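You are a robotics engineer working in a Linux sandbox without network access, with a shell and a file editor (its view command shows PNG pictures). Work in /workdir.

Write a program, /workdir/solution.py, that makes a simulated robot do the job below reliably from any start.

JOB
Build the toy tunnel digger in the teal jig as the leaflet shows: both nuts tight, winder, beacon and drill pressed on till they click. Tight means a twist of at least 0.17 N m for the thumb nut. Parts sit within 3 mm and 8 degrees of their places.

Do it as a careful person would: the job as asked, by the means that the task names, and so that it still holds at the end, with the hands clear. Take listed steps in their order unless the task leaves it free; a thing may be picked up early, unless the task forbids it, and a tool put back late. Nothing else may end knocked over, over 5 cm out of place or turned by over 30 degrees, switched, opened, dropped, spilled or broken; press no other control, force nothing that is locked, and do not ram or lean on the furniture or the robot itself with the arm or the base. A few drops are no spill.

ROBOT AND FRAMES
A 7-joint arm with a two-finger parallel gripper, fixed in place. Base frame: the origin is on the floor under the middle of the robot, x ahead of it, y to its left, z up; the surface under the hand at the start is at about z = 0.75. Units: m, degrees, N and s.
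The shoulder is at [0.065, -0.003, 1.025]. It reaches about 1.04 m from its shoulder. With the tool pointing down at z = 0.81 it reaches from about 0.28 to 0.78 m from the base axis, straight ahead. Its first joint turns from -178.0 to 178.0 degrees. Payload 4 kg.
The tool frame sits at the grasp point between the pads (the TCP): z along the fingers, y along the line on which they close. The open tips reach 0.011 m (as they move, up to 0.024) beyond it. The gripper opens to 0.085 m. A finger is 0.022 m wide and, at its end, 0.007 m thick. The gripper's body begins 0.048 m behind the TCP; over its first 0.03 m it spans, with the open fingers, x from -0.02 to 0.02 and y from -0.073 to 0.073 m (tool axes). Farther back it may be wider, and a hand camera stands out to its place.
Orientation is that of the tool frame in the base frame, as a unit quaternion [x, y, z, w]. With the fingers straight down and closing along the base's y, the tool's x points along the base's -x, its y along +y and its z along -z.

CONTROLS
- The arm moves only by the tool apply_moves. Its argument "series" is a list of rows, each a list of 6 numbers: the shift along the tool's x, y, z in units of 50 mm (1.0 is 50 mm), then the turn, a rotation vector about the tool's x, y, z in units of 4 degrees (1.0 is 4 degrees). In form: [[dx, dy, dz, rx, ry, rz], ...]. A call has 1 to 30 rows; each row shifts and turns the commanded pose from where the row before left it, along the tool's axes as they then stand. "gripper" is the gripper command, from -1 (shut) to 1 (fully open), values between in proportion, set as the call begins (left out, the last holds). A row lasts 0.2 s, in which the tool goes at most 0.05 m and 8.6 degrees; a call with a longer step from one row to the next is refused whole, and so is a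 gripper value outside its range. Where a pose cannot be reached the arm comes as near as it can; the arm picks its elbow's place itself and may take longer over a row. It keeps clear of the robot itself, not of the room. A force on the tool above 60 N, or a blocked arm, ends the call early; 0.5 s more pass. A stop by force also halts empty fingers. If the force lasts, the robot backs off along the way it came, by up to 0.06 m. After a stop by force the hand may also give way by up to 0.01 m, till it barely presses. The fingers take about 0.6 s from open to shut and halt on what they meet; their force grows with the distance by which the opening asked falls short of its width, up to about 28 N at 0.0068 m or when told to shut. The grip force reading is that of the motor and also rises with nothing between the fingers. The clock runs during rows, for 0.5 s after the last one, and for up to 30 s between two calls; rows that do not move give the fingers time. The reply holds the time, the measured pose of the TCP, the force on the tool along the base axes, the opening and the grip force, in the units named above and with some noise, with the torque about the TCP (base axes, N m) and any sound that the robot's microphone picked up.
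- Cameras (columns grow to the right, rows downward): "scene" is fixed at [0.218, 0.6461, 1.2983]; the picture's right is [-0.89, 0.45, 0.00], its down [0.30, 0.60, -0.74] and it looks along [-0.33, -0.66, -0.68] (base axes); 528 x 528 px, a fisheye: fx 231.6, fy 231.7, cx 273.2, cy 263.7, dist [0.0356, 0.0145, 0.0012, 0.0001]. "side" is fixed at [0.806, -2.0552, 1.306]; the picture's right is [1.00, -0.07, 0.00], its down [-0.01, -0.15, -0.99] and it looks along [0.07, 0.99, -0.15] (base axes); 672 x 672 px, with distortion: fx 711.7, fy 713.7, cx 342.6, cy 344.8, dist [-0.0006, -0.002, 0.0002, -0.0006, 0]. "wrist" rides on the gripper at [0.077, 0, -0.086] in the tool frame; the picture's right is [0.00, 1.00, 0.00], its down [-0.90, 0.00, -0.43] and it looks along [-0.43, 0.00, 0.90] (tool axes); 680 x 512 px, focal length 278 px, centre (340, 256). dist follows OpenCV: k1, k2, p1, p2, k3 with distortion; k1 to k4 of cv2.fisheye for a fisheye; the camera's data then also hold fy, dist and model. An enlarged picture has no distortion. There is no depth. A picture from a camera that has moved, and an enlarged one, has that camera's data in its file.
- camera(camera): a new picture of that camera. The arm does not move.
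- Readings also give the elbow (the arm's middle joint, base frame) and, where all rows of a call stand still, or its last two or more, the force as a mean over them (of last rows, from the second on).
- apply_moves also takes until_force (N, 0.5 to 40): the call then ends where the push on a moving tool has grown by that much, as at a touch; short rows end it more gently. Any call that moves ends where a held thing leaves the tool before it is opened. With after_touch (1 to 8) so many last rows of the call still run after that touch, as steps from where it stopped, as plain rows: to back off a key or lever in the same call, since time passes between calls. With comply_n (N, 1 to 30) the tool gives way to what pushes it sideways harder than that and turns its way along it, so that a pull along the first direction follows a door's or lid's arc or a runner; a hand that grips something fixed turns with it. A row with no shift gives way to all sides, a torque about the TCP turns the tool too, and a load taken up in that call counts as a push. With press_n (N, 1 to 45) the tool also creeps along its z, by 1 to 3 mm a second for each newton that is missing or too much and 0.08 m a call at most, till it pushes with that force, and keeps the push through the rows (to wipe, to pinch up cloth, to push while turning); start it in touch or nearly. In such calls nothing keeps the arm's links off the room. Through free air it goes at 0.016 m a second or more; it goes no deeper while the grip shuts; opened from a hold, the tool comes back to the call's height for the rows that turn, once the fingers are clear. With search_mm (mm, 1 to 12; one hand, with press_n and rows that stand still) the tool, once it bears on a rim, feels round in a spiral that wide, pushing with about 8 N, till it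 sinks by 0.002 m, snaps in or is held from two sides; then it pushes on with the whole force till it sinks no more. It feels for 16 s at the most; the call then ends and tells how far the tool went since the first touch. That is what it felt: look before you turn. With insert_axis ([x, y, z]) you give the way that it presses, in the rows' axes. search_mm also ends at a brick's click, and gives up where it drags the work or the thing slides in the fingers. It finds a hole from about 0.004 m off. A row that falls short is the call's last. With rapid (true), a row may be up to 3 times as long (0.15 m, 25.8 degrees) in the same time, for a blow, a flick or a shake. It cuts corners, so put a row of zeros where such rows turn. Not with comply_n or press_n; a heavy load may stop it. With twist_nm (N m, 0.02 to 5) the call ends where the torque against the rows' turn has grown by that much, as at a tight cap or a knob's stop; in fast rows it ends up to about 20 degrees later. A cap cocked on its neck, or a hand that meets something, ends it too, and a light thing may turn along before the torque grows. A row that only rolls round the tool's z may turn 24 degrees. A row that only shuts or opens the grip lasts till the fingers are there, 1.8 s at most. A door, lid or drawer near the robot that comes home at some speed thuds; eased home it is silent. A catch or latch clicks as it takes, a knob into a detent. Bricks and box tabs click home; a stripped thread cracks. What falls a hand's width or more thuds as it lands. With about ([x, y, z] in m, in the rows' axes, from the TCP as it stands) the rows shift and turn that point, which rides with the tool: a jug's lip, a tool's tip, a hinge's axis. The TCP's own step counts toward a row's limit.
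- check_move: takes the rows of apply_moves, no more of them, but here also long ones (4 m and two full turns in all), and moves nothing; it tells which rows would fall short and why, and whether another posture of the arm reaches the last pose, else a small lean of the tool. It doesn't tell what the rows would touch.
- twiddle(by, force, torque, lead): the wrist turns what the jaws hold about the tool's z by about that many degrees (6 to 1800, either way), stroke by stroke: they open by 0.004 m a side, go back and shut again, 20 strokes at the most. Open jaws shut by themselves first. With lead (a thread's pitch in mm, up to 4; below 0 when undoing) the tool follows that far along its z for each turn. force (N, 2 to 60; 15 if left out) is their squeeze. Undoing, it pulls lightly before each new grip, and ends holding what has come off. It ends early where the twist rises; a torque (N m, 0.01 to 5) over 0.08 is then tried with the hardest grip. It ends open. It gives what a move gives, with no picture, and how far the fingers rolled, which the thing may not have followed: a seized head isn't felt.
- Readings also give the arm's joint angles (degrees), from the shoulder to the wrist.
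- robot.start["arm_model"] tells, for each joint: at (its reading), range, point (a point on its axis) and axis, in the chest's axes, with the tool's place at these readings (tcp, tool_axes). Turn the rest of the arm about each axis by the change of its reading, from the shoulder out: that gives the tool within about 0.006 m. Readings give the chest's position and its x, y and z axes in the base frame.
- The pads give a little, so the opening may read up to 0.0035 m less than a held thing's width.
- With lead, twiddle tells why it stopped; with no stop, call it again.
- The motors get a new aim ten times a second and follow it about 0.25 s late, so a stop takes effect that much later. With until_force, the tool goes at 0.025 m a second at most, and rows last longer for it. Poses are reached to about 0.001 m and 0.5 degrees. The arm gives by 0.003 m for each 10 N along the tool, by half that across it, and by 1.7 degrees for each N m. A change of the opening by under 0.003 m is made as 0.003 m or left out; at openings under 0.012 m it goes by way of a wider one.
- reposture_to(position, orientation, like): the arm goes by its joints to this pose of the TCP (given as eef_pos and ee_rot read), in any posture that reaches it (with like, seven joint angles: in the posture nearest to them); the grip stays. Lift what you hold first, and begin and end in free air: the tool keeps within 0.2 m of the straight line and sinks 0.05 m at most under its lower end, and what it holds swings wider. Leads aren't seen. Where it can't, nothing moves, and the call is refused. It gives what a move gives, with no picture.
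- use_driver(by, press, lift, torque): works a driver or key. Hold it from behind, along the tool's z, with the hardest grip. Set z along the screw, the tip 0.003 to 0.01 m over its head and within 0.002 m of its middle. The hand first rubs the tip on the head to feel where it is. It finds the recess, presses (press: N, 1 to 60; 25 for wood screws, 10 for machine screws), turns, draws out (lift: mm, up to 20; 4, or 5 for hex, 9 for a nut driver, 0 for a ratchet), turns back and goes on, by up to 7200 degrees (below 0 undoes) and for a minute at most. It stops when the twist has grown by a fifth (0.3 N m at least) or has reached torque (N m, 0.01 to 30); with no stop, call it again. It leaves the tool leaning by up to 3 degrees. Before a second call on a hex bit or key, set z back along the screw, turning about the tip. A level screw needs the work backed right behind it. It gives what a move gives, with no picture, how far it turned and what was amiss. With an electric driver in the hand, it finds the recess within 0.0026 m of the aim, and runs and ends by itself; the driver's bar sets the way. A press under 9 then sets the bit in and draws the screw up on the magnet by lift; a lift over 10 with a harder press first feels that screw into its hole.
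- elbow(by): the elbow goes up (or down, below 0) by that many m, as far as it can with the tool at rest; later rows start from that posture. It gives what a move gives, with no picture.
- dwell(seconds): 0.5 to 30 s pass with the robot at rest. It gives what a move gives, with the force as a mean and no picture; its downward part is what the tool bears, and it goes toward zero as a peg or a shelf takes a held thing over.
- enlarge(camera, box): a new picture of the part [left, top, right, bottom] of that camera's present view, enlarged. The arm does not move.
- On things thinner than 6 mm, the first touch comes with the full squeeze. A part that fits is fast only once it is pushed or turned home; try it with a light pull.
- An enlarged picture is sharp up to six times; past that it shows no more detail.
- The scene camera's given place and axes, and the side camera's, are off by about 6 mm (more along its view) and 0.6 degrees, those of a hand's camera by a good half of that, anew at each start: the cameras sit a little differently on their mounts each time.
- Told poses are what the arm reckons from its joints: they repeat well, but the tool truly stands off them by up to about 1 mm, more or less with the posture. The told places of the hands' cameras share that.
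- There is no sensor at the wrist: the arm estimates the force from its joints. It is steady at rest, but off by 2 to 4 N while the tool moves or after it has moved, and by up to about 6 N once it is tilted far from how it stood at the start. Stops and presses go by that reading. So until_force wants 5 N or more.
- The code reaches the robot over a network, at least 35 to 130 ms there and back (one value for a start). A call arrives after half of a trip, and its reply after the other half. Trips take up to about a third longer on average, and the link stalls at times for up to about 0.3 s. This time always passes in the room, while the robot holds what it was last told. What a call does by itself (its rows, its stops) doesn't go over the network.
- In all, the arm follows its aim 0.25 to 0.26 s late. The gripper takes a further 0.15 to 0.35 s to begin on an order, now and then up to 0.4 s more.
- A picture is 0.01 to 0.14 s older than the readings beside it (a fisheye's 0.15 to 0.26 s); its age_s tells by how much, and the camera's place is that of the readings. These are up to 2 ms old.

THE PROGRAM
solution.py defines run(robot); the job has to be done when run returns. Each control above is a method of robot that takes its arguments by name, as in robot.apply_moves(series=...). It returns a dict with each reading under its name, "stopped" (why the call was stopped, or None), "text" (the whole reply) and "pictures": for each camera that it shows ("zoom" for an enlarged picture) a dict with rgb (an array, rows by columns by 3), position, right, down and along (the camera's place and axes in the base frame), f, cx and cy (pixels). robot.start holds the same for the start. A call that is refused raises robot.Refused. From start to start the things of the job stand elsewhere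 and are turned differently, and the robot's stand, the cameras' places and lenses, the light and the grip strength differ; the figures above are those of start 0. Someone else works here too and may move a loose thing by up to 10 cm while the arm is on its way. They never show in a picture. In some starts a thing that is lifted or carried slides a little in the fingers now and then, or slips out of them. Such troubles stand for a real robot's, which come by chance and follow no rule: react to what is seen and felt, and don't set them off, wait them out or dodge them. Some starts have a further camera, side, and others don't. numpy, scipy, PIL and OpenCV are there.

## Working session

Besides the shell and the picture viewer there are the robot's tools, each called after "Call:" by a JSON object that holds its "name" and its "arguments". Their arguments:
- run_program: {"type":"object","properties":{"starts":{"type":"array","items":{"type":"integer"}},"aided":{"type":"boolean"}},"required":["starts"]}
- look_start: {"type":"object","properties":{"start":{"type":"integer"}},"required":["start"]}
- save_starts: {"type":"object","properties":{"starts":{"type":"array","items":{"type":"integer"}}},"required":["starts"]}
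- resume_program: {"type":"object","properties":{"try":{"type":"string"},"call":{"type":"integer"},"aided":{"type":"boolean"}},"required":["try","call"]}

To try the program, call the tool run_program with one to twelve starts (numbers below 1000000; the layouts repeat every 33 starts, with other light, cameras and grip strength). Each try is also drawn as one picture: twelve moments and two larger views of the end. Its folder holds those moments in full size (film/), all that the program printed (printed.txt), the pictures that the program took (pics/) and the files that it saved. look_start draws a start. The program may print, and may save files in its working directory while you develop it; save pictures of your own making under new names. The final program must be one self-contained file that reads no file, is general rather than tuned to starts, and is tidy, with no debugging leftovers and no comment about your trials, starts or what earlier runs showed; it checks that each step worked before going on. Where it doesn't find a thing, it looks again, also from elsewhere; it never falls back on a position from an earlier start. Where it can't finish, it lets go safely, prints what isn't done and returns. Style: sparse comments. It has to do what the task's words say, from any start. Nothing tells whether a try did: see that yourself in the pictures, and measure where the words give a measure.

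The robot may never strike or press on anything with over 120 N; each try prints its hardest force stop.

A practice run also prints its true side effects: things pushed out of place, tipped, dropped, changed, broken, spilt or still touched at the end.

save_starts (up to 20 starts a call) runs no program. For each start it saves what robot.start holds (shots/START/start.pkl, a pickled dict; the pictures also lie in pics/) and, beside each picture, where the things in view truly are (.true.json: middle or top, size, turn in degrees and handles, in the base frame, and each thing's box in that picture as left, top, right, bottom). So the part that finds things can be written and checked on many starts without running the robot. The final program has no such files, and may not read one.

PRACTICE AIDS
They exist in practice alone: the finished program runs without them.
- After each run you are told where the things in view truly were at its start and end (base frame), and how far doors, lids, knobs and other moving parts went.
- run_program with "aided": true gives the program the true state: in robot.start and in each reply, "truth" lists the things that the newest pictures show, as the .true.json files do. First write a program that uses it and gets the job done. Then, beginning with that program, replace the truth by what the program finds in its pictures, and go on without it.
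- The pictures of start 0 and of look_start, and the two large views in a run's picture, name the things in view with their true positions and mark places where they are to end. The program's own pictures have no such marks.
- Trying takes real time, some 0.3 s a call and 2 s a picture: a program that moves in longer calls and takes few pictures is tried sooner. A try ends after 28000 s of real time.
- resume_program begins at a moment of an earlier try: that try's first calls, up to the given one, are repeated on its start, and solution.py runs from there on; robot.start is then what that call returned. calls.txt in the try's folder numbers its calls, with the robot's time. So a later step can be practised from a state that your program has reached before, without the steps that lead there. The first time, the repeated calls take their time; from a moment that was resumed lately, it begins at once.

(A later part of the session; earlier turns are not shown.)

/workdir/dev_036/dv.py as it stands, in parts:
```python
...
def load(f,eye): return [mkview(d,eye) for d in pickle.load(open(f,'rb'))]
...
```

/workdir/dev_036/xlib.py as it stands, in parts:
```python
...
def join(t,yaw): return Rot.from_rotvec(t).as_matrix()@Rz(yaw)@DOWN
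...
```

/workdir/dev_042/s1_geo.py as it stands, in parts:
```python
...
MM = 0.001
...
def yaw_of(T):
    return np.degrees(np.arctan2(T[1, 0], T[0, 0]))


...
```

```bash
cd /workdir/runs; head -c 1200 042_start84/calls.txt; echo; for d in 042_*; do echo $d slips $(grep -c 'left the tool' $d/calls.txt) snaps $(grep -c snap $d/calls.txt) thud $(grep -c thud $d/calls.txt); done; python - <<'E'
import cv2,numpy as np,glob
ims=[cv2.resize(cv2.imread(f)[600:,694:1226],(420,316)) for f in sorted(glob.glob('042_*/film.png'))]
cv2.imwrite('/workdir/m.jpg',np.vstack([np.hstack(ims[i:i+4]) for i in (0,4,8)]))
E
cd ../dev; python - <<'E'
from dv import *
for d in sorted(glob.glob('../runs/039_*')):
    out=[]
    for k in (1,7,8,9,10,11,13,16,17):
        s=pickle.load(open(f'{d}/state{k}.pkl','rb')); th=dict(s['things']); T=inv(th['jig'])@th['chassis']
        out.append('%d:%+.1f,%+.1f,%+.1f°'%(k,T[0,3]/MM,T[1,3]/MM,yaw_of(T)))
    print(d[-2:],' '.join(out), (inv(th['jig'])@th['drill'])[:2,3]/MM)
E
```

```text
1 8.0 s reposture_to
2 9.4 s apply_moves
3 9.5 s camera
4 11.8 s apply_moves
5 11.9 s enlarge
6 12.0 s enlarge
7 12.1 s enlarge
8 14.7 s apply_moves
9 14.7 s enlarge
10 14.8 s enlarge
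11 14.9 s enlarge
12 17.1 s apply_moves
13 17.2 s enlarge
14 17.3 s enlarge
15 17.4 s enlarge
16 20.4 s apply_moves
17 21.6 s elbow
18 21.7 s enlarge
19 21.8 s enlarge
20 25.0 s apply_moves
21 25.1 s enlarge
22 25.1 s enlarge
23 27.3 s apply_moves
24 27.4 s enlarge
25 27.5 s enlarge
26 30.5 s apply_moves
27 31.8 s elbow
28 31.9 s enlarge
29 32.0 s enlarge
30 65.8 s apply_moves
31 67.6 s apply_moves
32 67.6 s enlarge
33 70.3 s apply_moves
34 71.3 s apply_moves
35 73.0 s apply_moves
36 74.2 s apply_moves
37 75.4 s apply_moves
38 79.3 s apply_moves
39 82.7 s apply_moves
40 84.2 s elbow
41 88.0 s apply_moves
42 88.0 s enlarge
43 90.7 s apply_moves
44 92.6 s apply_moves
45 93.6 s apply_moves
46 94.8 s apply_moves
47 96.3 s apply_moves
48 98.8 s apply_moves
49 101.6 s apply_moves
50 102.9 s apply_moves
51 103.0 s enlarge
52 105.7 s apply_moves
53 106.7 s apply_moves
54 108.6 s apply_moves
55 110.3 s apply_moves
56 111.5 s apply_moves
57 115.4 s apply_moves
58 119.4 s apply_moves
59 119.5 s enlarge
60 122.2 
042_start82 slips 0 snaps 0 thud 0
042_start83 slips 0 snaps 0 thud 0
042_start84 slips 0 snaps 0 thud 0
042_start85 slips 0 snaps 0 thud 0
042_start86 slips 0 snaps 0 thud 0
042_start87 slips 0 snaps 0 thud 0
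042_start88 slips 0 snaps 0 thud 0
042_start89 slips 0 snaps 0 thud 0
042_start90 slips 0 snaps 0 thud 0
042_start91 slips 0 snaps 0 thud 0
042_start92 slips 0 snaps 0 thud 0
042_start93 slips 0 snaps 0 thud 0
70 1:+0.6,-0.4,+0.1° 7:+0.2,-0.9,-0.1° 8:-0.8,-0.7,-0.1° 9:+0.0,+0.1,+1.3° 10:+0.0,+1.0,+0.1° 11:-0.1,+0.8,+0.0° 13:-0.5,+1.0,-0.1° 16:+0.0,+0.9,+0.2° 17:-2.2,+1.7,-0.1° [102.8247   1.1567]
71 1:-0.5,+0.4,+0.1° 7:-1.0,-0.4,-0.5° 8:-1.5,-0.0,-0.4° 9:+0.7,+0.0,+0.1° 10:-0.2,-0.4,+0.9° 11:-0.3,-0.1,+1.0° 13:-0.6,-0.8,+0.9° 16:-0.7,-0.2,+1.0° 17:-1.0,-0.0,+0.5° [103.5783   1.6428]
72 1:-0.0,+0.4,-0.2° 7:-1.5,-1.3,-0.2° 8:-0.2,-0.2,-0.1° 9:+0.3,+0.6,+1.4° 10:+0.3,+0.9,+1.3° 11:+1.9,+1.1,+1.2° 13:+1.3,-0.2,-0.5° 16:-1.0,-0.5,-0.4° 17:-1.5,-0.7,-0.5° [103.1971  -2.2229]
73 1:-1.0,-0.3,+0.2° 7:+0.1,-0.4,+0.1° 8:-0.8,+0.4,+0.4° 9:-0.3,-0.0,+1.2° 10:-0.8,+0.5,+1.2° 11:+0.2,+0.7,+1.3° 13:-0.9,+0.2,+1.2° 16:-1.0,+0.7,+1.2° 17:-2.1,-0.2,+1.3° [103.703    2.7187]
74 1:+0.8,+0.5,-0.0° 7:+0.8,+0.4,-0.1° 8:+0.7,+1.0,-0.0° 9:+0.9,+0.8,+0.6° 10:+1.2,+1.5,+0.2° 11:+1.3,+1.4,+0.4° 13:+0.5,+0.7,+0.2° 16:+2.0,+1.2,+0.4° 17:-1.7,+1.1,+0.2° [103.3825   1.3168]
75 1:-0.6,+0.6,-0.6° 7:+1.1,+0.7,-0.5° 8:+1.2,-0.5,-0.5° 9:+1.3,+0.3,+1.5° 10:+1.0,+0.3,+1.4° 11:+1.5,+0.3,+1.3° 13:+0.5,-0.2,+1.3° 16:+1.3,+0.2,+1.4° 17:-1.0,-0.1,+1.3° [104.0709   3.3818]
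76 1:+0.4,+0.7,-0.4° 7:-0.0,+0.3,+0.6° 8:-1.4,+1.7,+0.4° 9:+0.0,+0.5,+1.3° 10:-0.1,+1.0,+0.6° 11:-0.5,+0.7,+0.5° 13:-0.1,+0.6,+0.5° 16:-0.3,+0.6,+0.4° 17:-1.2,-0.2,+0.2° [104.1097   0.6722]
77 1:-0.8,-0.1,-0.4° 7:-0.5,-0.7,+0.7° 8:+1.6,-0.7,+0.6° 9:+2.1,-0.1,+1.4° 10:+2.0,+0.1,+0.5° 11:+0.6,+0.2,+0.7° 13:+0.8,-0.7,+0.3° 16:-1.1,-0.2,+0.3° 17:-0.4,-0.9,+0.4° [104.3519   1.5687]
78 1:+0.5,-0.3,-0.3° 7:+1.2,-0.1,-0.0° 8:+0.8,+1.5,-0.3° 9:+1.6,-0.3,+1.4° 10:+0.9,-0.6,+1.2° 11:+1.7,-0.1,+1.4° 13:+1.2,-0.1,+1.5° 16:+1.4,+0.1,+1.3° 17:-0.3,-0.9,+1.1° [104.2285   1.1293]
79 1:+0.7,+0.6,+0.4° 7:+0.8,+0.7,+0.1° 8:+0.1,+1.8,+0.1° 9:+0.4,+0.8,+1.2° 10:-0.8,+1.5,+0.1° 11:+0.2,+1.6,+0.1° 13:-1.1,+1.6,+0.2° 16:-0.2,+1.4,+0.4° 17:-1.0,+1.3,+0.3° [104.0123   1.5962]
80 1:+0.6,-0.0,-0.1° 7:-0.6,-0.5,-0.1° 8:-0.2,-0.0,+0.0° 9:+0.6,-0.8,+0.7° 10:-0.1,-0.1,+0.8° 11:-0.1,-0.1,+0.8° 13:-0.3,-0.4,+0.7° 16:-0.3,-0.4,+0.7° 17:-1.7,-1.0,+0.4° [103.3019   1.2783]
81 1:-0.6,-0.6,-0.3° 7:+0.8,-0.7,-0.2° 8:+0.9,+0.9,+0.1° 9:+0.5,+0.0,+1.8° 10:+0.1,-0.4,+1.7° 11:+1.4,-0.1,+1.8° 13:+0.2,-0.4,+1.6° 16:+0.8,-0.3,+1.7° 17:-0.1,-0.6,+1.8° [104.587   3.028]
```

View /workdir/m.jpg

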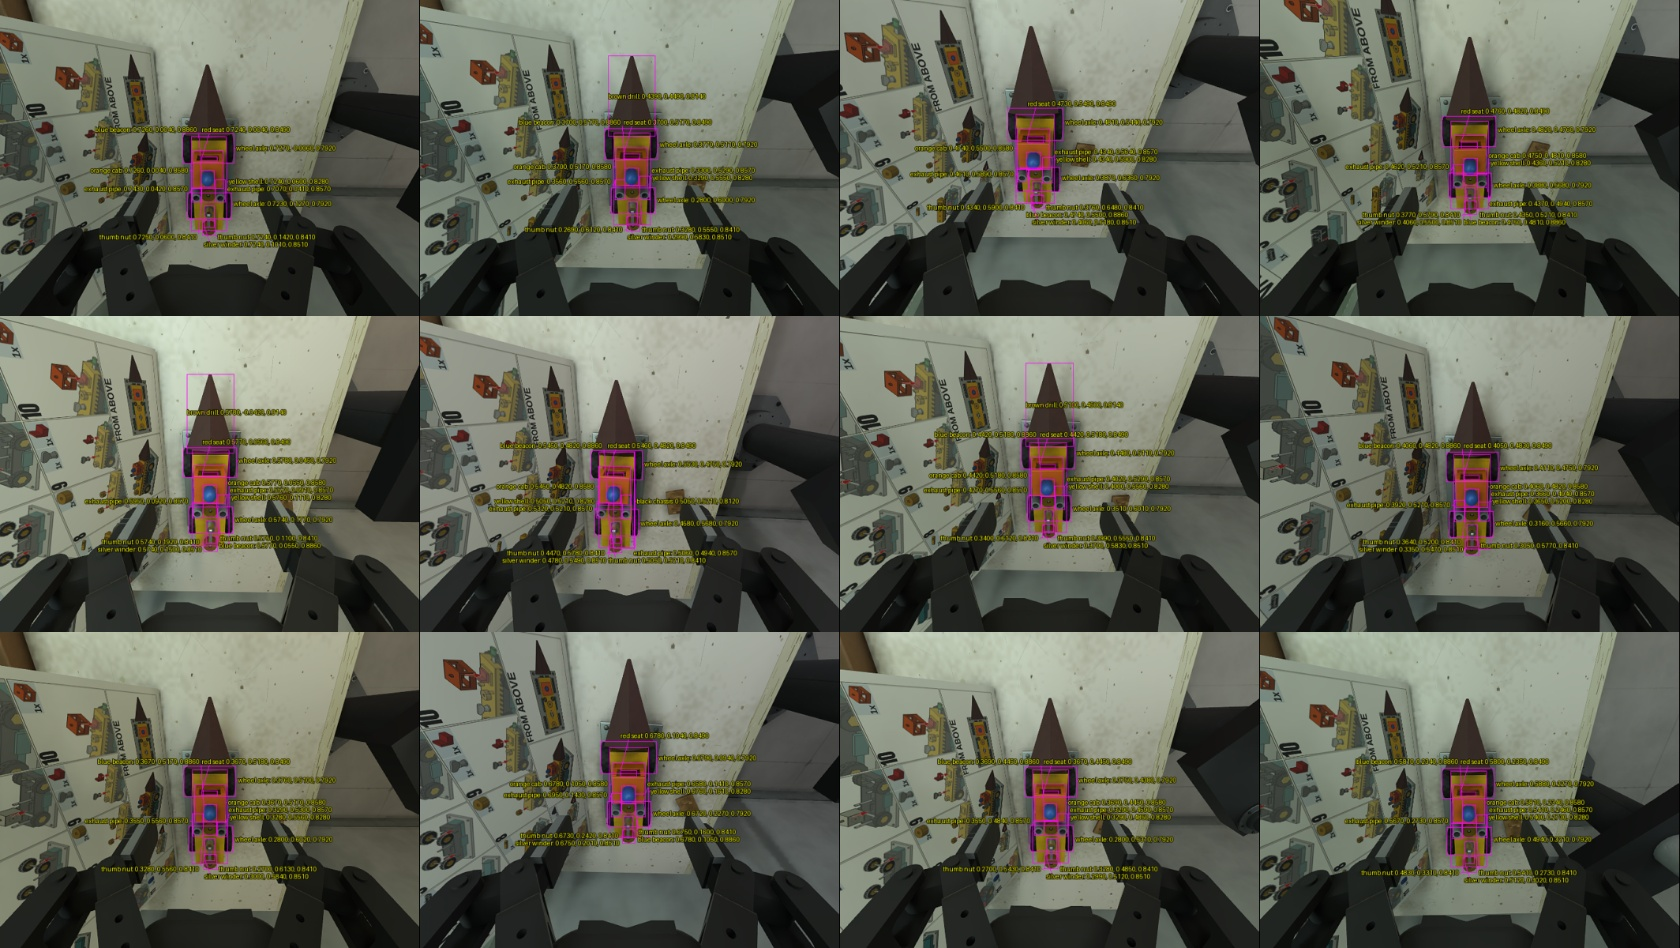

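```bash
cd /workdir && ls && wc -l solution.py && python dev/lint.py solution.py; ls -d runs/042* ; ls runs/042_*84* | head; head -20 runs/042_*84*/calls.txt; cat runs/042_*84*/printed.txt
```

```text
__pycache__
dev
dev_022
dev_024
dev_025
dev_028
dev_036
dev_038
dev_042
m.jpg
pics
runs
shots
solution.py
start0
2058 solution.py
long 0 comments 17 doc 98
runs/042_start82
runs/042_start83
runs/042_start84
runs/042_start85
runs/042_start86
runs/042_start87
runs/042_start88
runs/042_start89
runs/042_start90
runs/042_start91
runs/042_start92
runs/042_start93
calls.txt
film
film.png
pics
printed.txt
solution.py
1 8.0 s reposture_to
2 9.4 s apply_moves
3 9.5 s camera
4 11.8 s apply_moves
5 11.9 s enlarge
6 12.0 s enlarge
7 12.1 s enlarge
8 14.7 s apply_moves
9 14.7 s enlarge
10 14.8 s enlarge
11 14.9 s enlarge
12 17.1 s apply_moves
13 17.2 s enlarge
14 17.3 s enlarge
15 17.4 s enlarge
16 20.4 s apply_moves
17 21.6 s elbow
18 21.7 s enlarge
19 21.8 s enlarge
20 25.0 s apply_moves
All parts are fitted.
```

```bash
cd /workdir && sed -n 1,400p solution.py
```

```text
"""Builds the toy tunnel digger in the teal jig.

Every part is a set of convex solids. These are fitted to the edges in wrist camera pictures to find a part on the
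bench, in the fingers or on the toy, and they also serve to plan grasps that touch nothing else.
Jig frame: x along the jig toward the drill, y away from the robot, z up from the bench.
"""
import collections
import contextlib
import copy
import functools
import itertools

import cv2
import numpy as np
from numpy.linalg import inv
from scipy.spatial import ConvexHull
from scipy.spatial.transform import Rotation

cv2.setNumThreads(1)

MM = 0.001
BENCH = 0.75
EX, EY, EZ = np.eye(3)


# ---------------------------------------------------------------- geometry

def unit(v):
    return v / np.maximum(np.linalg.norm(v, axis=-1, keepdims=True), 1e-12)


def wrap(deg, period=360.0):
    return (deg + period / 2) % period - period / 2


def rot(axis, deg):
    return Rotation.from_rotvec(np.asarray(axis, float) * deg, degrees=True).as_matrix()


def rotvec(R):
    return Rotation.from_matrix(R).as_rotvec(degrees=True)


def pose(p=(0, 0, 0), R=None):
    T = np.eye(4)
    T[:3, 3] = p
    if R is not None:
        T[:3, :3] = R
    return T


def flat(x, y, z, yaw=0.0):
    return pose((x, y, z), rot(EZ, yaw))


def apply(T, pts):
    return np.asarray(pts) @ T[:3, :3].T + T[:3, 3]


def shifted(T, d):
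    return pose(T[:3, 3] + d, T[:3, :3])


def yaw_of(T):
    return np.degrees(np.arctan2(T[1, 0], T[0, 0]))


def angle(a, b):
    return np.degrees(np.arccos(np.clip(unit(a) @ unit(b), -1, 1)))


def gap(A, B):
    return np.linalg.norm(A[:3, 3] - B[:3, 3]), np.linalg.norm(rotvec(A[:3, :3].T @ B[:3, :3]))


def length(path):
    return sum(gap(A, B)[0] for A, B in zip(path, path[1:]))


def turn_onto(a, b):
    return rot(unit(np.cross(a, b)), angle(a, b))


# ---------------------------------------------------------------- shapes (given in mm)

def box(x, y, z, bevel=0.0):
    corners = np.array(list(itertools.product(x, y, z)), float)
    if not bevel:
        return corners
    inward = np.sign(corners.mean(0) - corners) * bevel
    return np.vstack([corners + inward * (1 - e) for e in np.eye(3)])


def along(axis, pts):
    return np.roll(pts, (axis + 1) % 3, axis=1)


def lathe(profile, at=(0, 0), axis=2, n=24):
    a = np.arange(n) * 2 * np.pi / n
    circles = [np.c_[at[0] + r * np.cos(a), at[1] + r * np.sin(a), np.full(n, h)] for r, h in profile]
    return along(axis, np.vstack(circles))


def rod(r, span, at=(0, 0), axis=2, tip=0.0, n=24):
    top = [(r, span[1] - tip), (r - tip, span[1])] if tip else [(r, span[1])]
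    return lathe([(r, span[0])] + top, at, axis, n)


def prism(outline, span, axis):
    return along(axis, np.array([(a, b, h) for h in span for a, b in outline], float))


def mirrored(solids, axis):
    return solids + [pts * (1 - 2 * np.eye(3)[axis]) for pts in solids]


def paint(colour, *solids):
    return [(colour, pts) for pts in solids]


def ring(r, h, at=(0, 0), axis=2, side=1, n=24):
    return lathe([(r, h)], at, axis, n), side * np.eye(3)[axis]


class Solid:
    def __init__(self, colour, pts):
        self.colour, self.pts = colour, pts * MM
        hull = ConvexHull(pts)
        eq = hull.equations
        face = np.argmax(np.abs(eq[:, None] - eq[None]).max(2) < 1e-5, axis=1)
        self.planes = eq[np.unique(face)] * [1, 1, 1, MM]
        self.triangles = self.pts[hull.simplices]
        self.edges = [(*np.delete(tri, k), eq[i, :3], eq[j, :3]) for i, tri in enumerate(hull.simplices)
                      for k, j in enumerate(hull.neighbors[i]) if face[i] < face[j]]


class Shape:
    """Convex solids, with points spread along their edges, along marks drawn on them and over their skin."""

    def __init__(self, solids, marks=(), pitch=1.2, skin=2.5):
        self.solids = [Solid(c, p) for c, p in solids]
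        self.corners = np.vstack([s.pts for s in self.solids])
        self.lo, self.hi = self.corners.min(0), self.corners.max(0)
        self.middle, self.radius = (self.lo + self.hi) / 2, np.linalg.norm(self.hi - self.lo) / 2
        self.planes = np.vstack([s.planes for s in self.solids])
        self.first = np.cumsum([0] + [len(s.planes) for s in self.solids[:-1]])
        self.spread_edges(marks, pitch * MM)
        self.spread_skin(skin * MM)
        pts = np.vstack([[s.pts.mean(0) for s in self.solids], self.corners, self.edge])
        self.probes = pts[np.unique(np.round(pts / (1.6 * pitch * MM)), axis=0, return_index=True)[1]]

    def spread_edges(self, marks, step):
        rows = [(s.pts[i], s.pts[j], n1, n2, n1 @ n2 < 0.55) for s in self.solids for i, j, n1, n2 in s.edges]
        rows += [(a * MM, b * MM, n, n, True) for pts, n in marks for a, b in zip(pts, np.roll(pts, 1, 0))]
        a, b, n1, n2, sharp = map(np.array, zip(*rows))
        count = np.maximum(1, np.round(np.linalg.norm(b - a, axis=1) / step)).astype(int)
        k = np.repeat(np.arange(len(a)), count)
        edge = a[k] + (b - a)[k] * np.concatenate([(np.arange(c) + 0.5) / c for c in count])[:, None]
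        keep = np.all([self.depth(edge + (0.15 * p[k] - 0.05 * q[k]) * MM) > 0 for p, q in ((n1, n2), (n2, n1))], 0)
        k = k[keep]
        self.edge, self.tangent, self.n1, self.n2, self.sharp = edge[keep], unit(b - a)[k], n1[k], n2[k], sharp[k]

    def spread_skin(self, step):
        rng = np.random.default_rng(0)
        pts, colours = [], []
        for s in self.solids:
            tri = s.triangles
            area = np.linalg.norm(np.cross(tri[:, 1] - tri[:, 0], tri[:, 2] - tri[:, 0]), axis=1) / 2
            n = int(area.sum() / step ** 2) + 4
            weights = rng.dirichlet([1, 1, 1], n)
            pts.append(np.einsum('nk,nkd->nd', weights, tri[rng.choice(len(tri), n, p=area / area.sum())]))
            colours += [s.colour] * n
        pts = np.vstack(pts)
        keep = rng.permutation(np.flatnonzero(self.depth(pts) > -0.1 * MM))
        self.skin, self.skin_colour = pts[keep], np.array(colours)[keep]

    def depth(self, pts):
        """Distance of points from the shape, never too large; below zero inside."""
        return np.maximum.reduceat(pts @ self.planes[:, :3].T + self.planes[:, 3], self.first, axis=1).min(1)

    def bounds(self, T):
        middle, half = apply(T, self.middle), np.abs(T[:3, :3]) @ (self.hi - self.middle)
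        return middle - half, middle + half

    def hides(self, pts, eye, grow=-0.15 * MM):
        out = np.zeros(len(pts), bool)
        ray = eye - pts + 1e-9
        ends = (self.lo - abs(grow) - pts) / ray, (self.hi + abs(grow) - pts) / ray
        near = np.minimum(*ends).max(1, initial=0) < np.maximum(*ends).min(1, initial=1)
        if near.any():
            height = pts[near] @ self.planes[:, :3].T + self.planes[:, 3] - grow
            slope = ray[near] @ self.planes[:, :3].T + 1e-12
            t = -height / slope
            enter = np.maximum.reduceat(np.where(slope < 0, t, 0), self.first, axis=1)
            leave = np.minimum.reduceat(np.where(slope > 0, t, 1), self.first, axis=1)
            out[near] = (np.maximum(enter, 0) < np.minimum(leave, 1)).any(1)
        return out

    def facing_edges(self, eye):
        ray = eye - self.edge
        a, b = (ray * self.n1).sum(1) > 0, (ray * self.n2).sum(1) > 0
        return np.flatnonzero((a != b) | (a & b & self.sharp))


def clearance(shape, T, obstacles, most=0.02):
    """The least distance of a shape from (shape, pose) pairs, up to most."""
    lo, hi = shape.bounds(T)
    for other, place in obstacles:
        a, b = other.bounds(place)
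        if (a - hi).max() < most and (lo - b).max() < most:
            between = inv(T) @ place
            for solid, pts in ((shape, apply(between, other.probes)), (other, apply(inv(between), shape.probes))):
                pts = pts[((pts > solid.lo - most) & (pts < solid.hi + most)).all(1)]
                if len(pts):
                    most = min(most, solid.depth(pts).min())
            if most < 0:
                break
    return most


# ---------------------------------------------------------------- the hand, the jig and the parts

def finger_reach(width):
    return (np.sqrt(57.15 ** 2 - (width / MM / 2 - 5.5) ** 2) - 32.9) * MM


@functools.cache
def hand_at(mm, camera):
    y, z = mm / 2, finger_reach(mm * MM) / MM
    knuckle = [(y + 5, z - 36), (y + 16, z - 36), (y + 33, z - 50), (y + 33, z - 62), (y / 3 + 46, -102), (20, -102)]
    finger = [box((-11, 11), (y, y + 7), (z - 38, z)),
              prism([(y + 7, z - 3), (y + 11, z - 8), (y + 15, z - 36), (y + 7, z - 36)], (-8, 8), 0),
              prism(knuckle, (-14, 14), 0),
              prism([(y + 4, z - 42), (y + 10, z - 38), (y + 19, z - 44), (20, -86), (6, -86)], (-19.5, 19.5), 0)]
    body = [box((-20, 20), (-37, 37), (-80, -52)), rod(44, (-350, -76), n=12), box((-58, 0), (-18, 18), (-120, -76))]
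    if camera:
        body += [box((30, 102), (-16, 16), (-130, -94)), box((30, 76), (-47, 47), (-168, -130))]
    return Shape(paint('black', *mirrored(finger, 1), *body), pitch=3, skin=30)


def hand_shape(width, camera=True):
    return hand_at(int(round(width / MM)), camera)


def block(x, y, z):
    return Shape(paint('wood', box(x, y, z) / MM), pitch=60, skin=400)


@functools.cache
def bulk(shape):
    return block(*zip(shape.lo, shape.hi)) if len(shape.solids) > 1 else shape


def stud_shape():
    return Shape(paint('steel', rod(3, (-2, 13.6), tip=1.3, n=16)), [ring(1.74, 13.6, n=16)], pitch=0.5, skin=1)


def spindle_shape():
    """Only the flat end of the motor's spindle: its sides mirror the shell."""
    return Shape(paint('steel', rod(1.38, (11.9, 12), n=16)), pitch=0.3, skin=0.5)


def jig_shape():
    ends = prism([(10, 96), (36.9, 96), (40.2, 98.5), (40.2, 100), (10, 100)], (-19.9, 19.9), 1)
    sides = prism([(28.9, 10), (28.9, 33.7), (30.9, 37.2), (35.9, 37.2), (35.9, 10)], (-24.8, 24.8), 0)
    bed = box((-94.8, 94.8), (-23.9, 23.9), (10, 28.1))
    return Shape(paint('teal', bed, *mirrored([ends], 0), *mirrored([sides], 1))
                 + paint('steel', box((-114.4, 114.4), (-54.2, 54.2), (0, 10))))


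def leaflet_shape():
    return Shape(paint('white', prism([(0, 0), (150, 260), (240, 0)], (-210, 210), 0)), pitch=5, skin=20)


def chassis_shape():
    outlines = [[(10.4, a), (29.5 - 1.3 * p, a), (29.5, a + p), (29.5, b - q), (29.5 - 1.3 * q, b), (10.4, b)]
                for a, b, p, q in ((-95, -69.8, 0, 1.9), (-62.2, 62.2, 1.9, 1.9), (69.8, 95, 1.9, 0))]
    walls = [prism(outline, (25.1, 28), 1) for outline in outlines]
    walls += [box((-95, 95), (25.1, 28), (3, 10.4)), box((-52, -28), (16.8, 19.2), (3, 10.5))]
    body = [box((-95, 95), (-28, 28), (0, 3)), *mirrored([box((92.1, 95), (-25.1, 25.1), (3, 29.5))], 0)]
    body += [box(x, (-12, 12), (3, 10.5)) for x in ((-61.2, -58.8), (-21.2, -18.8))]
    for x in ((56.1, 59.1), (82.1, 85.1)):
        body.append(box(x, (-12, 12), (3, 33.6)))
        walls.append(prism([(4.5, 33.6), (4.5, 38.6), (6.5, 41.6), (12, 41.6), (12, 33.6)], x, 0))
    studs = ((-82, 69), (0, 69), (33, 35.8))
    return Shape(paint('black', *body, *mirrored(walls, 1), *[rod(5.5, (3, 19.6), (x, 0), n=16) for x, _ in studs])
                 + paint('steel', *[rod(3, (19.6, top), (x, 0), tip=1.3, n=16) for x, top in studs]))


def axle_shape():
    wheel = lathe([(25.8, 31.1), (26.9, 32.6), (26.9, 42), (25.8, 43.5)], axis=1, n=32)
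    return Shape(paint('black', *mirrored([wheel], 1)) + paint('steel', rod(3, (-31.1, 31.1), axis=1, n=16)))


def motor_shape():
    return Shape(paint('white', box((-18, 18), (-16, 16), (0, 44.7), 1.5))
                 + paint('steel', rod(2.5, (44.7, 65), tip=1, n=16)),
                 [ring(10.6, 16 * side, (24.3, 0), 1, side) for side in (-1, 1)])


def gear_shape(colour, teeth, r, hub):
    half = [(r - 2.8, -2.4), (r, -0.6), (r, 0.6), (r - 2.8, 2.4)]
    pair = prism(half + [(-a, b) for a, b in half], (0, 6), 2)
    wheel = [pair @ rot(EZ, 360 * k / teeth) for k in range(teeth // 2)]
    return Shape(paint(colour, *wheel, rod(hub, (6, 22))), [ring(3.5, 22)])


def shaft_shape():
    return Shape(paint('green', rod(11, (-44, -34), axis=0), rod(7, (-26, -5), axis=0), rod(10, (25, 28.5), axis=0),
                       rod(7, (28.5, 44), axis=0, tip=1.2)) + paint('steel', rod(4, (-34, 25), axis=0, n=16)))


def rest_shape():
    posts = [box(x, y, z) for x in ((-32.4, -28.8), (3, 6.6))
             for y, z in (((0, 12), (7.5, 18)), ((4.3, 12), (18, 26.5)))]
    return Shape(paint('wood', box((-45, 14), (-20, 20), (0, 7.5)), *mirrored(posts, 1)))


def shell_shape():
    side = [box((-95, 95), (6.4, 28), (0, 12)), box((42.8, 69.2), (13.2, 17.6), (25.4, 31.2)),
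            rod(4, (25.4, 40), (19, 18.5), tip=1.2)]
    body = [box((-95, 95), (-28, 28), (12, 25.4)), box((-95, -92), (-6.4, 6.4), (0, 12))]
    rims = [box(x, (-17.6, 17.6), (25.4, 31.2)) for x in ((38.4, 42.8), (69.2, 73.6))]
    return Shape(paint('yellow', *body, *mirrored(side, 1), *rims),
                 [ring(r, 25.4, (x, 0)) for x, r in ((-82, 3.8), (-40, 4.55), (0, 3.8))])


def winder_shape():
    half = [(15.7, 5), (22.8, 14.9), (30.2, 14.9), (32.5, 12.2)]
    wing = prism(half + [(a, -b) for a, b in half], (-2.4, 2.4), 1)
    return Shape(paint('steel', rod(9, (0, 3.5)), rod(7, (3.5, 15.7)), wing))


def seat_shape():
    return Shape(paint('red', box((-12, 12), (-12, 12), (0, 14.2), 0.9), box((-12, -6), (-12, 12), (0, 30.2), 0.9)))


def cab_shape():
    side = [box((19.3, 22), (-22, 19.3), (0, 15.8)), box((16.3, 22), (16.3, 22), (15.8, 37.1))]
    return Shape(paint('orange', box((-22, 22), (-22, 22), (37.1, 41.7), 0.5), rod(3, (41.7, 48), tip=1, n=16),
                       *[p @ rot(EZ, 90 * k) for p in side for k in range(4)]))


def pipe_shape():
    return Shape(paint('grey', rod(8.5, (0, 3)), rod(7, (3, 46))), [ring(4.55, 46)])


def nut_shape():
    return Shape(paint('yellow', rod(12.4, (0, 14))), [ring(3.25, 14), ring(4.2, 0, side=-1)])


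def beacon_shape():
    return Shape(paint('blue', lathe([(9, 0), (9, 14), (7, 18), (3, 20)])))


def drill_shape():
    return Shape(paint('brown', lathe([(40.5, 0), (2.5, 97.7)], axis=0, n=6) @ rot(EX, 30)))


# ---------------------------------------------------------------- pictures

TOLD_MOUNT = pose((0.0769, 0, -0.0865), np.array([[0, -0.90277, -0.43013], [1, 0, 0], [0, -0.43013, 0.90277]]))
# hue, its tolerance, least saturation
HUES = {'teal': (183, 22, 0.22), 'blue': (218, 22, 0.3), 'green': (128, 30, 0.3), 'yellow': (47, 13, 0.5),
        'orange': (22, 13, 0.5), 'red': (3, 14, 0.35), 'brown': (10, 40, 0.12), 'wood': (35, 15, 0.3)}
PLAIN = ('white', 'grey', 'steel')


def nudge(T, d, about):
    """T shifted by d[:3] and turned by d[3:] (radians) about a point."""
    R = Rotation.from_rotvec(d[3:]).as_matrix()
    return pose(about + R @ (T[:3, 3] - about) + d[:3], R @ T[:3, :3])


def some(k, most):
    return k[np.linspace(0, len(k) - 1, min(most, len(k))).astype(int)]


def sample(image, px):
    return cv2.remap(image, np.asarray(px, np.float32), None, cv2.INTER_NEAREST)


def packed(px):
    """Pixel places as single numbers that can be added."""
    return np.int32(np.rint(px).clip(-9000, 9000) @ [1, 65536])


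def ramp(x, a, b):
    return np.clip((x - a) / (b - a), 0, 1)


class View:
    """A wrist camera picture with the tool's pose; the lens sits at eye.mount in the tool frame."""

    def __init__(self, picture, eye, width):
        axes = np.array([picture['right'], picture['down'], picture['along']], float).T
        self.tool = pose(picture['position'], Rotation.from_matrix(axes).as_matrix()) @ inv(TOLD_MOUNT)
        self.eye, self.width = eye, width
        self.f, self.centre = picture['f'], np.array([picture['cx'], picture['cy']]) - 0.5
        self.rgb = np.asarray(picture['rgb'])
```

```bash
cd /workdir && for d in runs/042_start*; do cmp $d/solution.py solution.py && echo -n "$d same; "; awk '{c[$4]++} END{for(k in c) printf "%s=%d ",k,c[k]; print ""}' $d/calls.txt; done; grep -n "Slipped\|class .*Exception\|class .*Error\|dwell\|raise " solution.py
```

```text
runs/042_start82 same; camera=1 reposture_to=1 apply_moves=470 elbow=10 enlarge=78 
runs/042_start83 same; camera=1 reposture_to=1 apply_moves=508 elbow=13 enlarge=83 
runs/042_start84 same; camera=1 reposture_to=1 apply_moves=604 elbow=16 enlarge=112 
runs/042_start85 same; camera=1 reposture_to=1 apply_moves=495 elbow=8 enlarge=74 
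runs/042_start86 same; camera=1 reposture_to=1 apply_moves=497 elbow=15 enlarge=88 
runs/042_start87 same; camera=1 reposture_to=1 apply_moves=505 elbow=12 enlarge=85 
runs/042_start88 same; camera=1 reposture_to=1 apply_moves=552 elbow=5 enlarge=81 
runs/042_start89 same; camera=1 reposture_to=1 apply_moves=479 elbow=11 enlarge=80 
runs/042_start90 same; camera=1 reposture_to=1 apply_moves=456 elbow=9 enlarge=75 
runs/042_start91 same; camera=1 reposture_to=1 apply_moves=463 elbow=8 enlarge=78 
runs/042_start92 same; camera=1 reposture_to=1 apply_moves=471 elbow=6 enlarge=76 
runs/042_start93 same; camera=1 reposture_to=1 apply_moves=537 elbow=12 enlarge=90 
1302:class Trouble(Exception):
1314:class Lost(Exception):
1345:                raise Trouble('no free way')
1353:        raise Trouble('the arm was stopped on its way')
1389:        raise Lost('the jig was not found')
1404:            raise Lost('the bench could not be looked over')
1506:        raise Lost(f'the {thing.name} was not found')
1524:            raise Blocked(thing)
1545:            raise Trouble(f'the {thing.name} would not keep still')
1558:        raise Trouble(f'the {thing.name} was not gripped')
1572:            raise Trouble(f'the {self.held.name} slipped out')
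1634:        raise Trouble(f'no good grip on the {thing.name}')
1648:        raise Lost(f'there is no room to put the {thing.name} down')
1825:                raise Trouble(f'the {thing.name} lies askew in the fingers')
1828:                raise Trouble(f'the {thing.name} has slid too far in the fingers')
1867:            raise Trouble('the nut is upside down: its thread does not catch')
1924:        raise Lost('a nut does not get tight')
1964:            raise Trouble(f'the {thing.name} has not gone all the way in')
1967:            raise Trouble(f'the {thing.name} is not in its place')
1991:            raise Trouble(f'the {step.name} does not go in')
2023:        raise Lost(reason)
```

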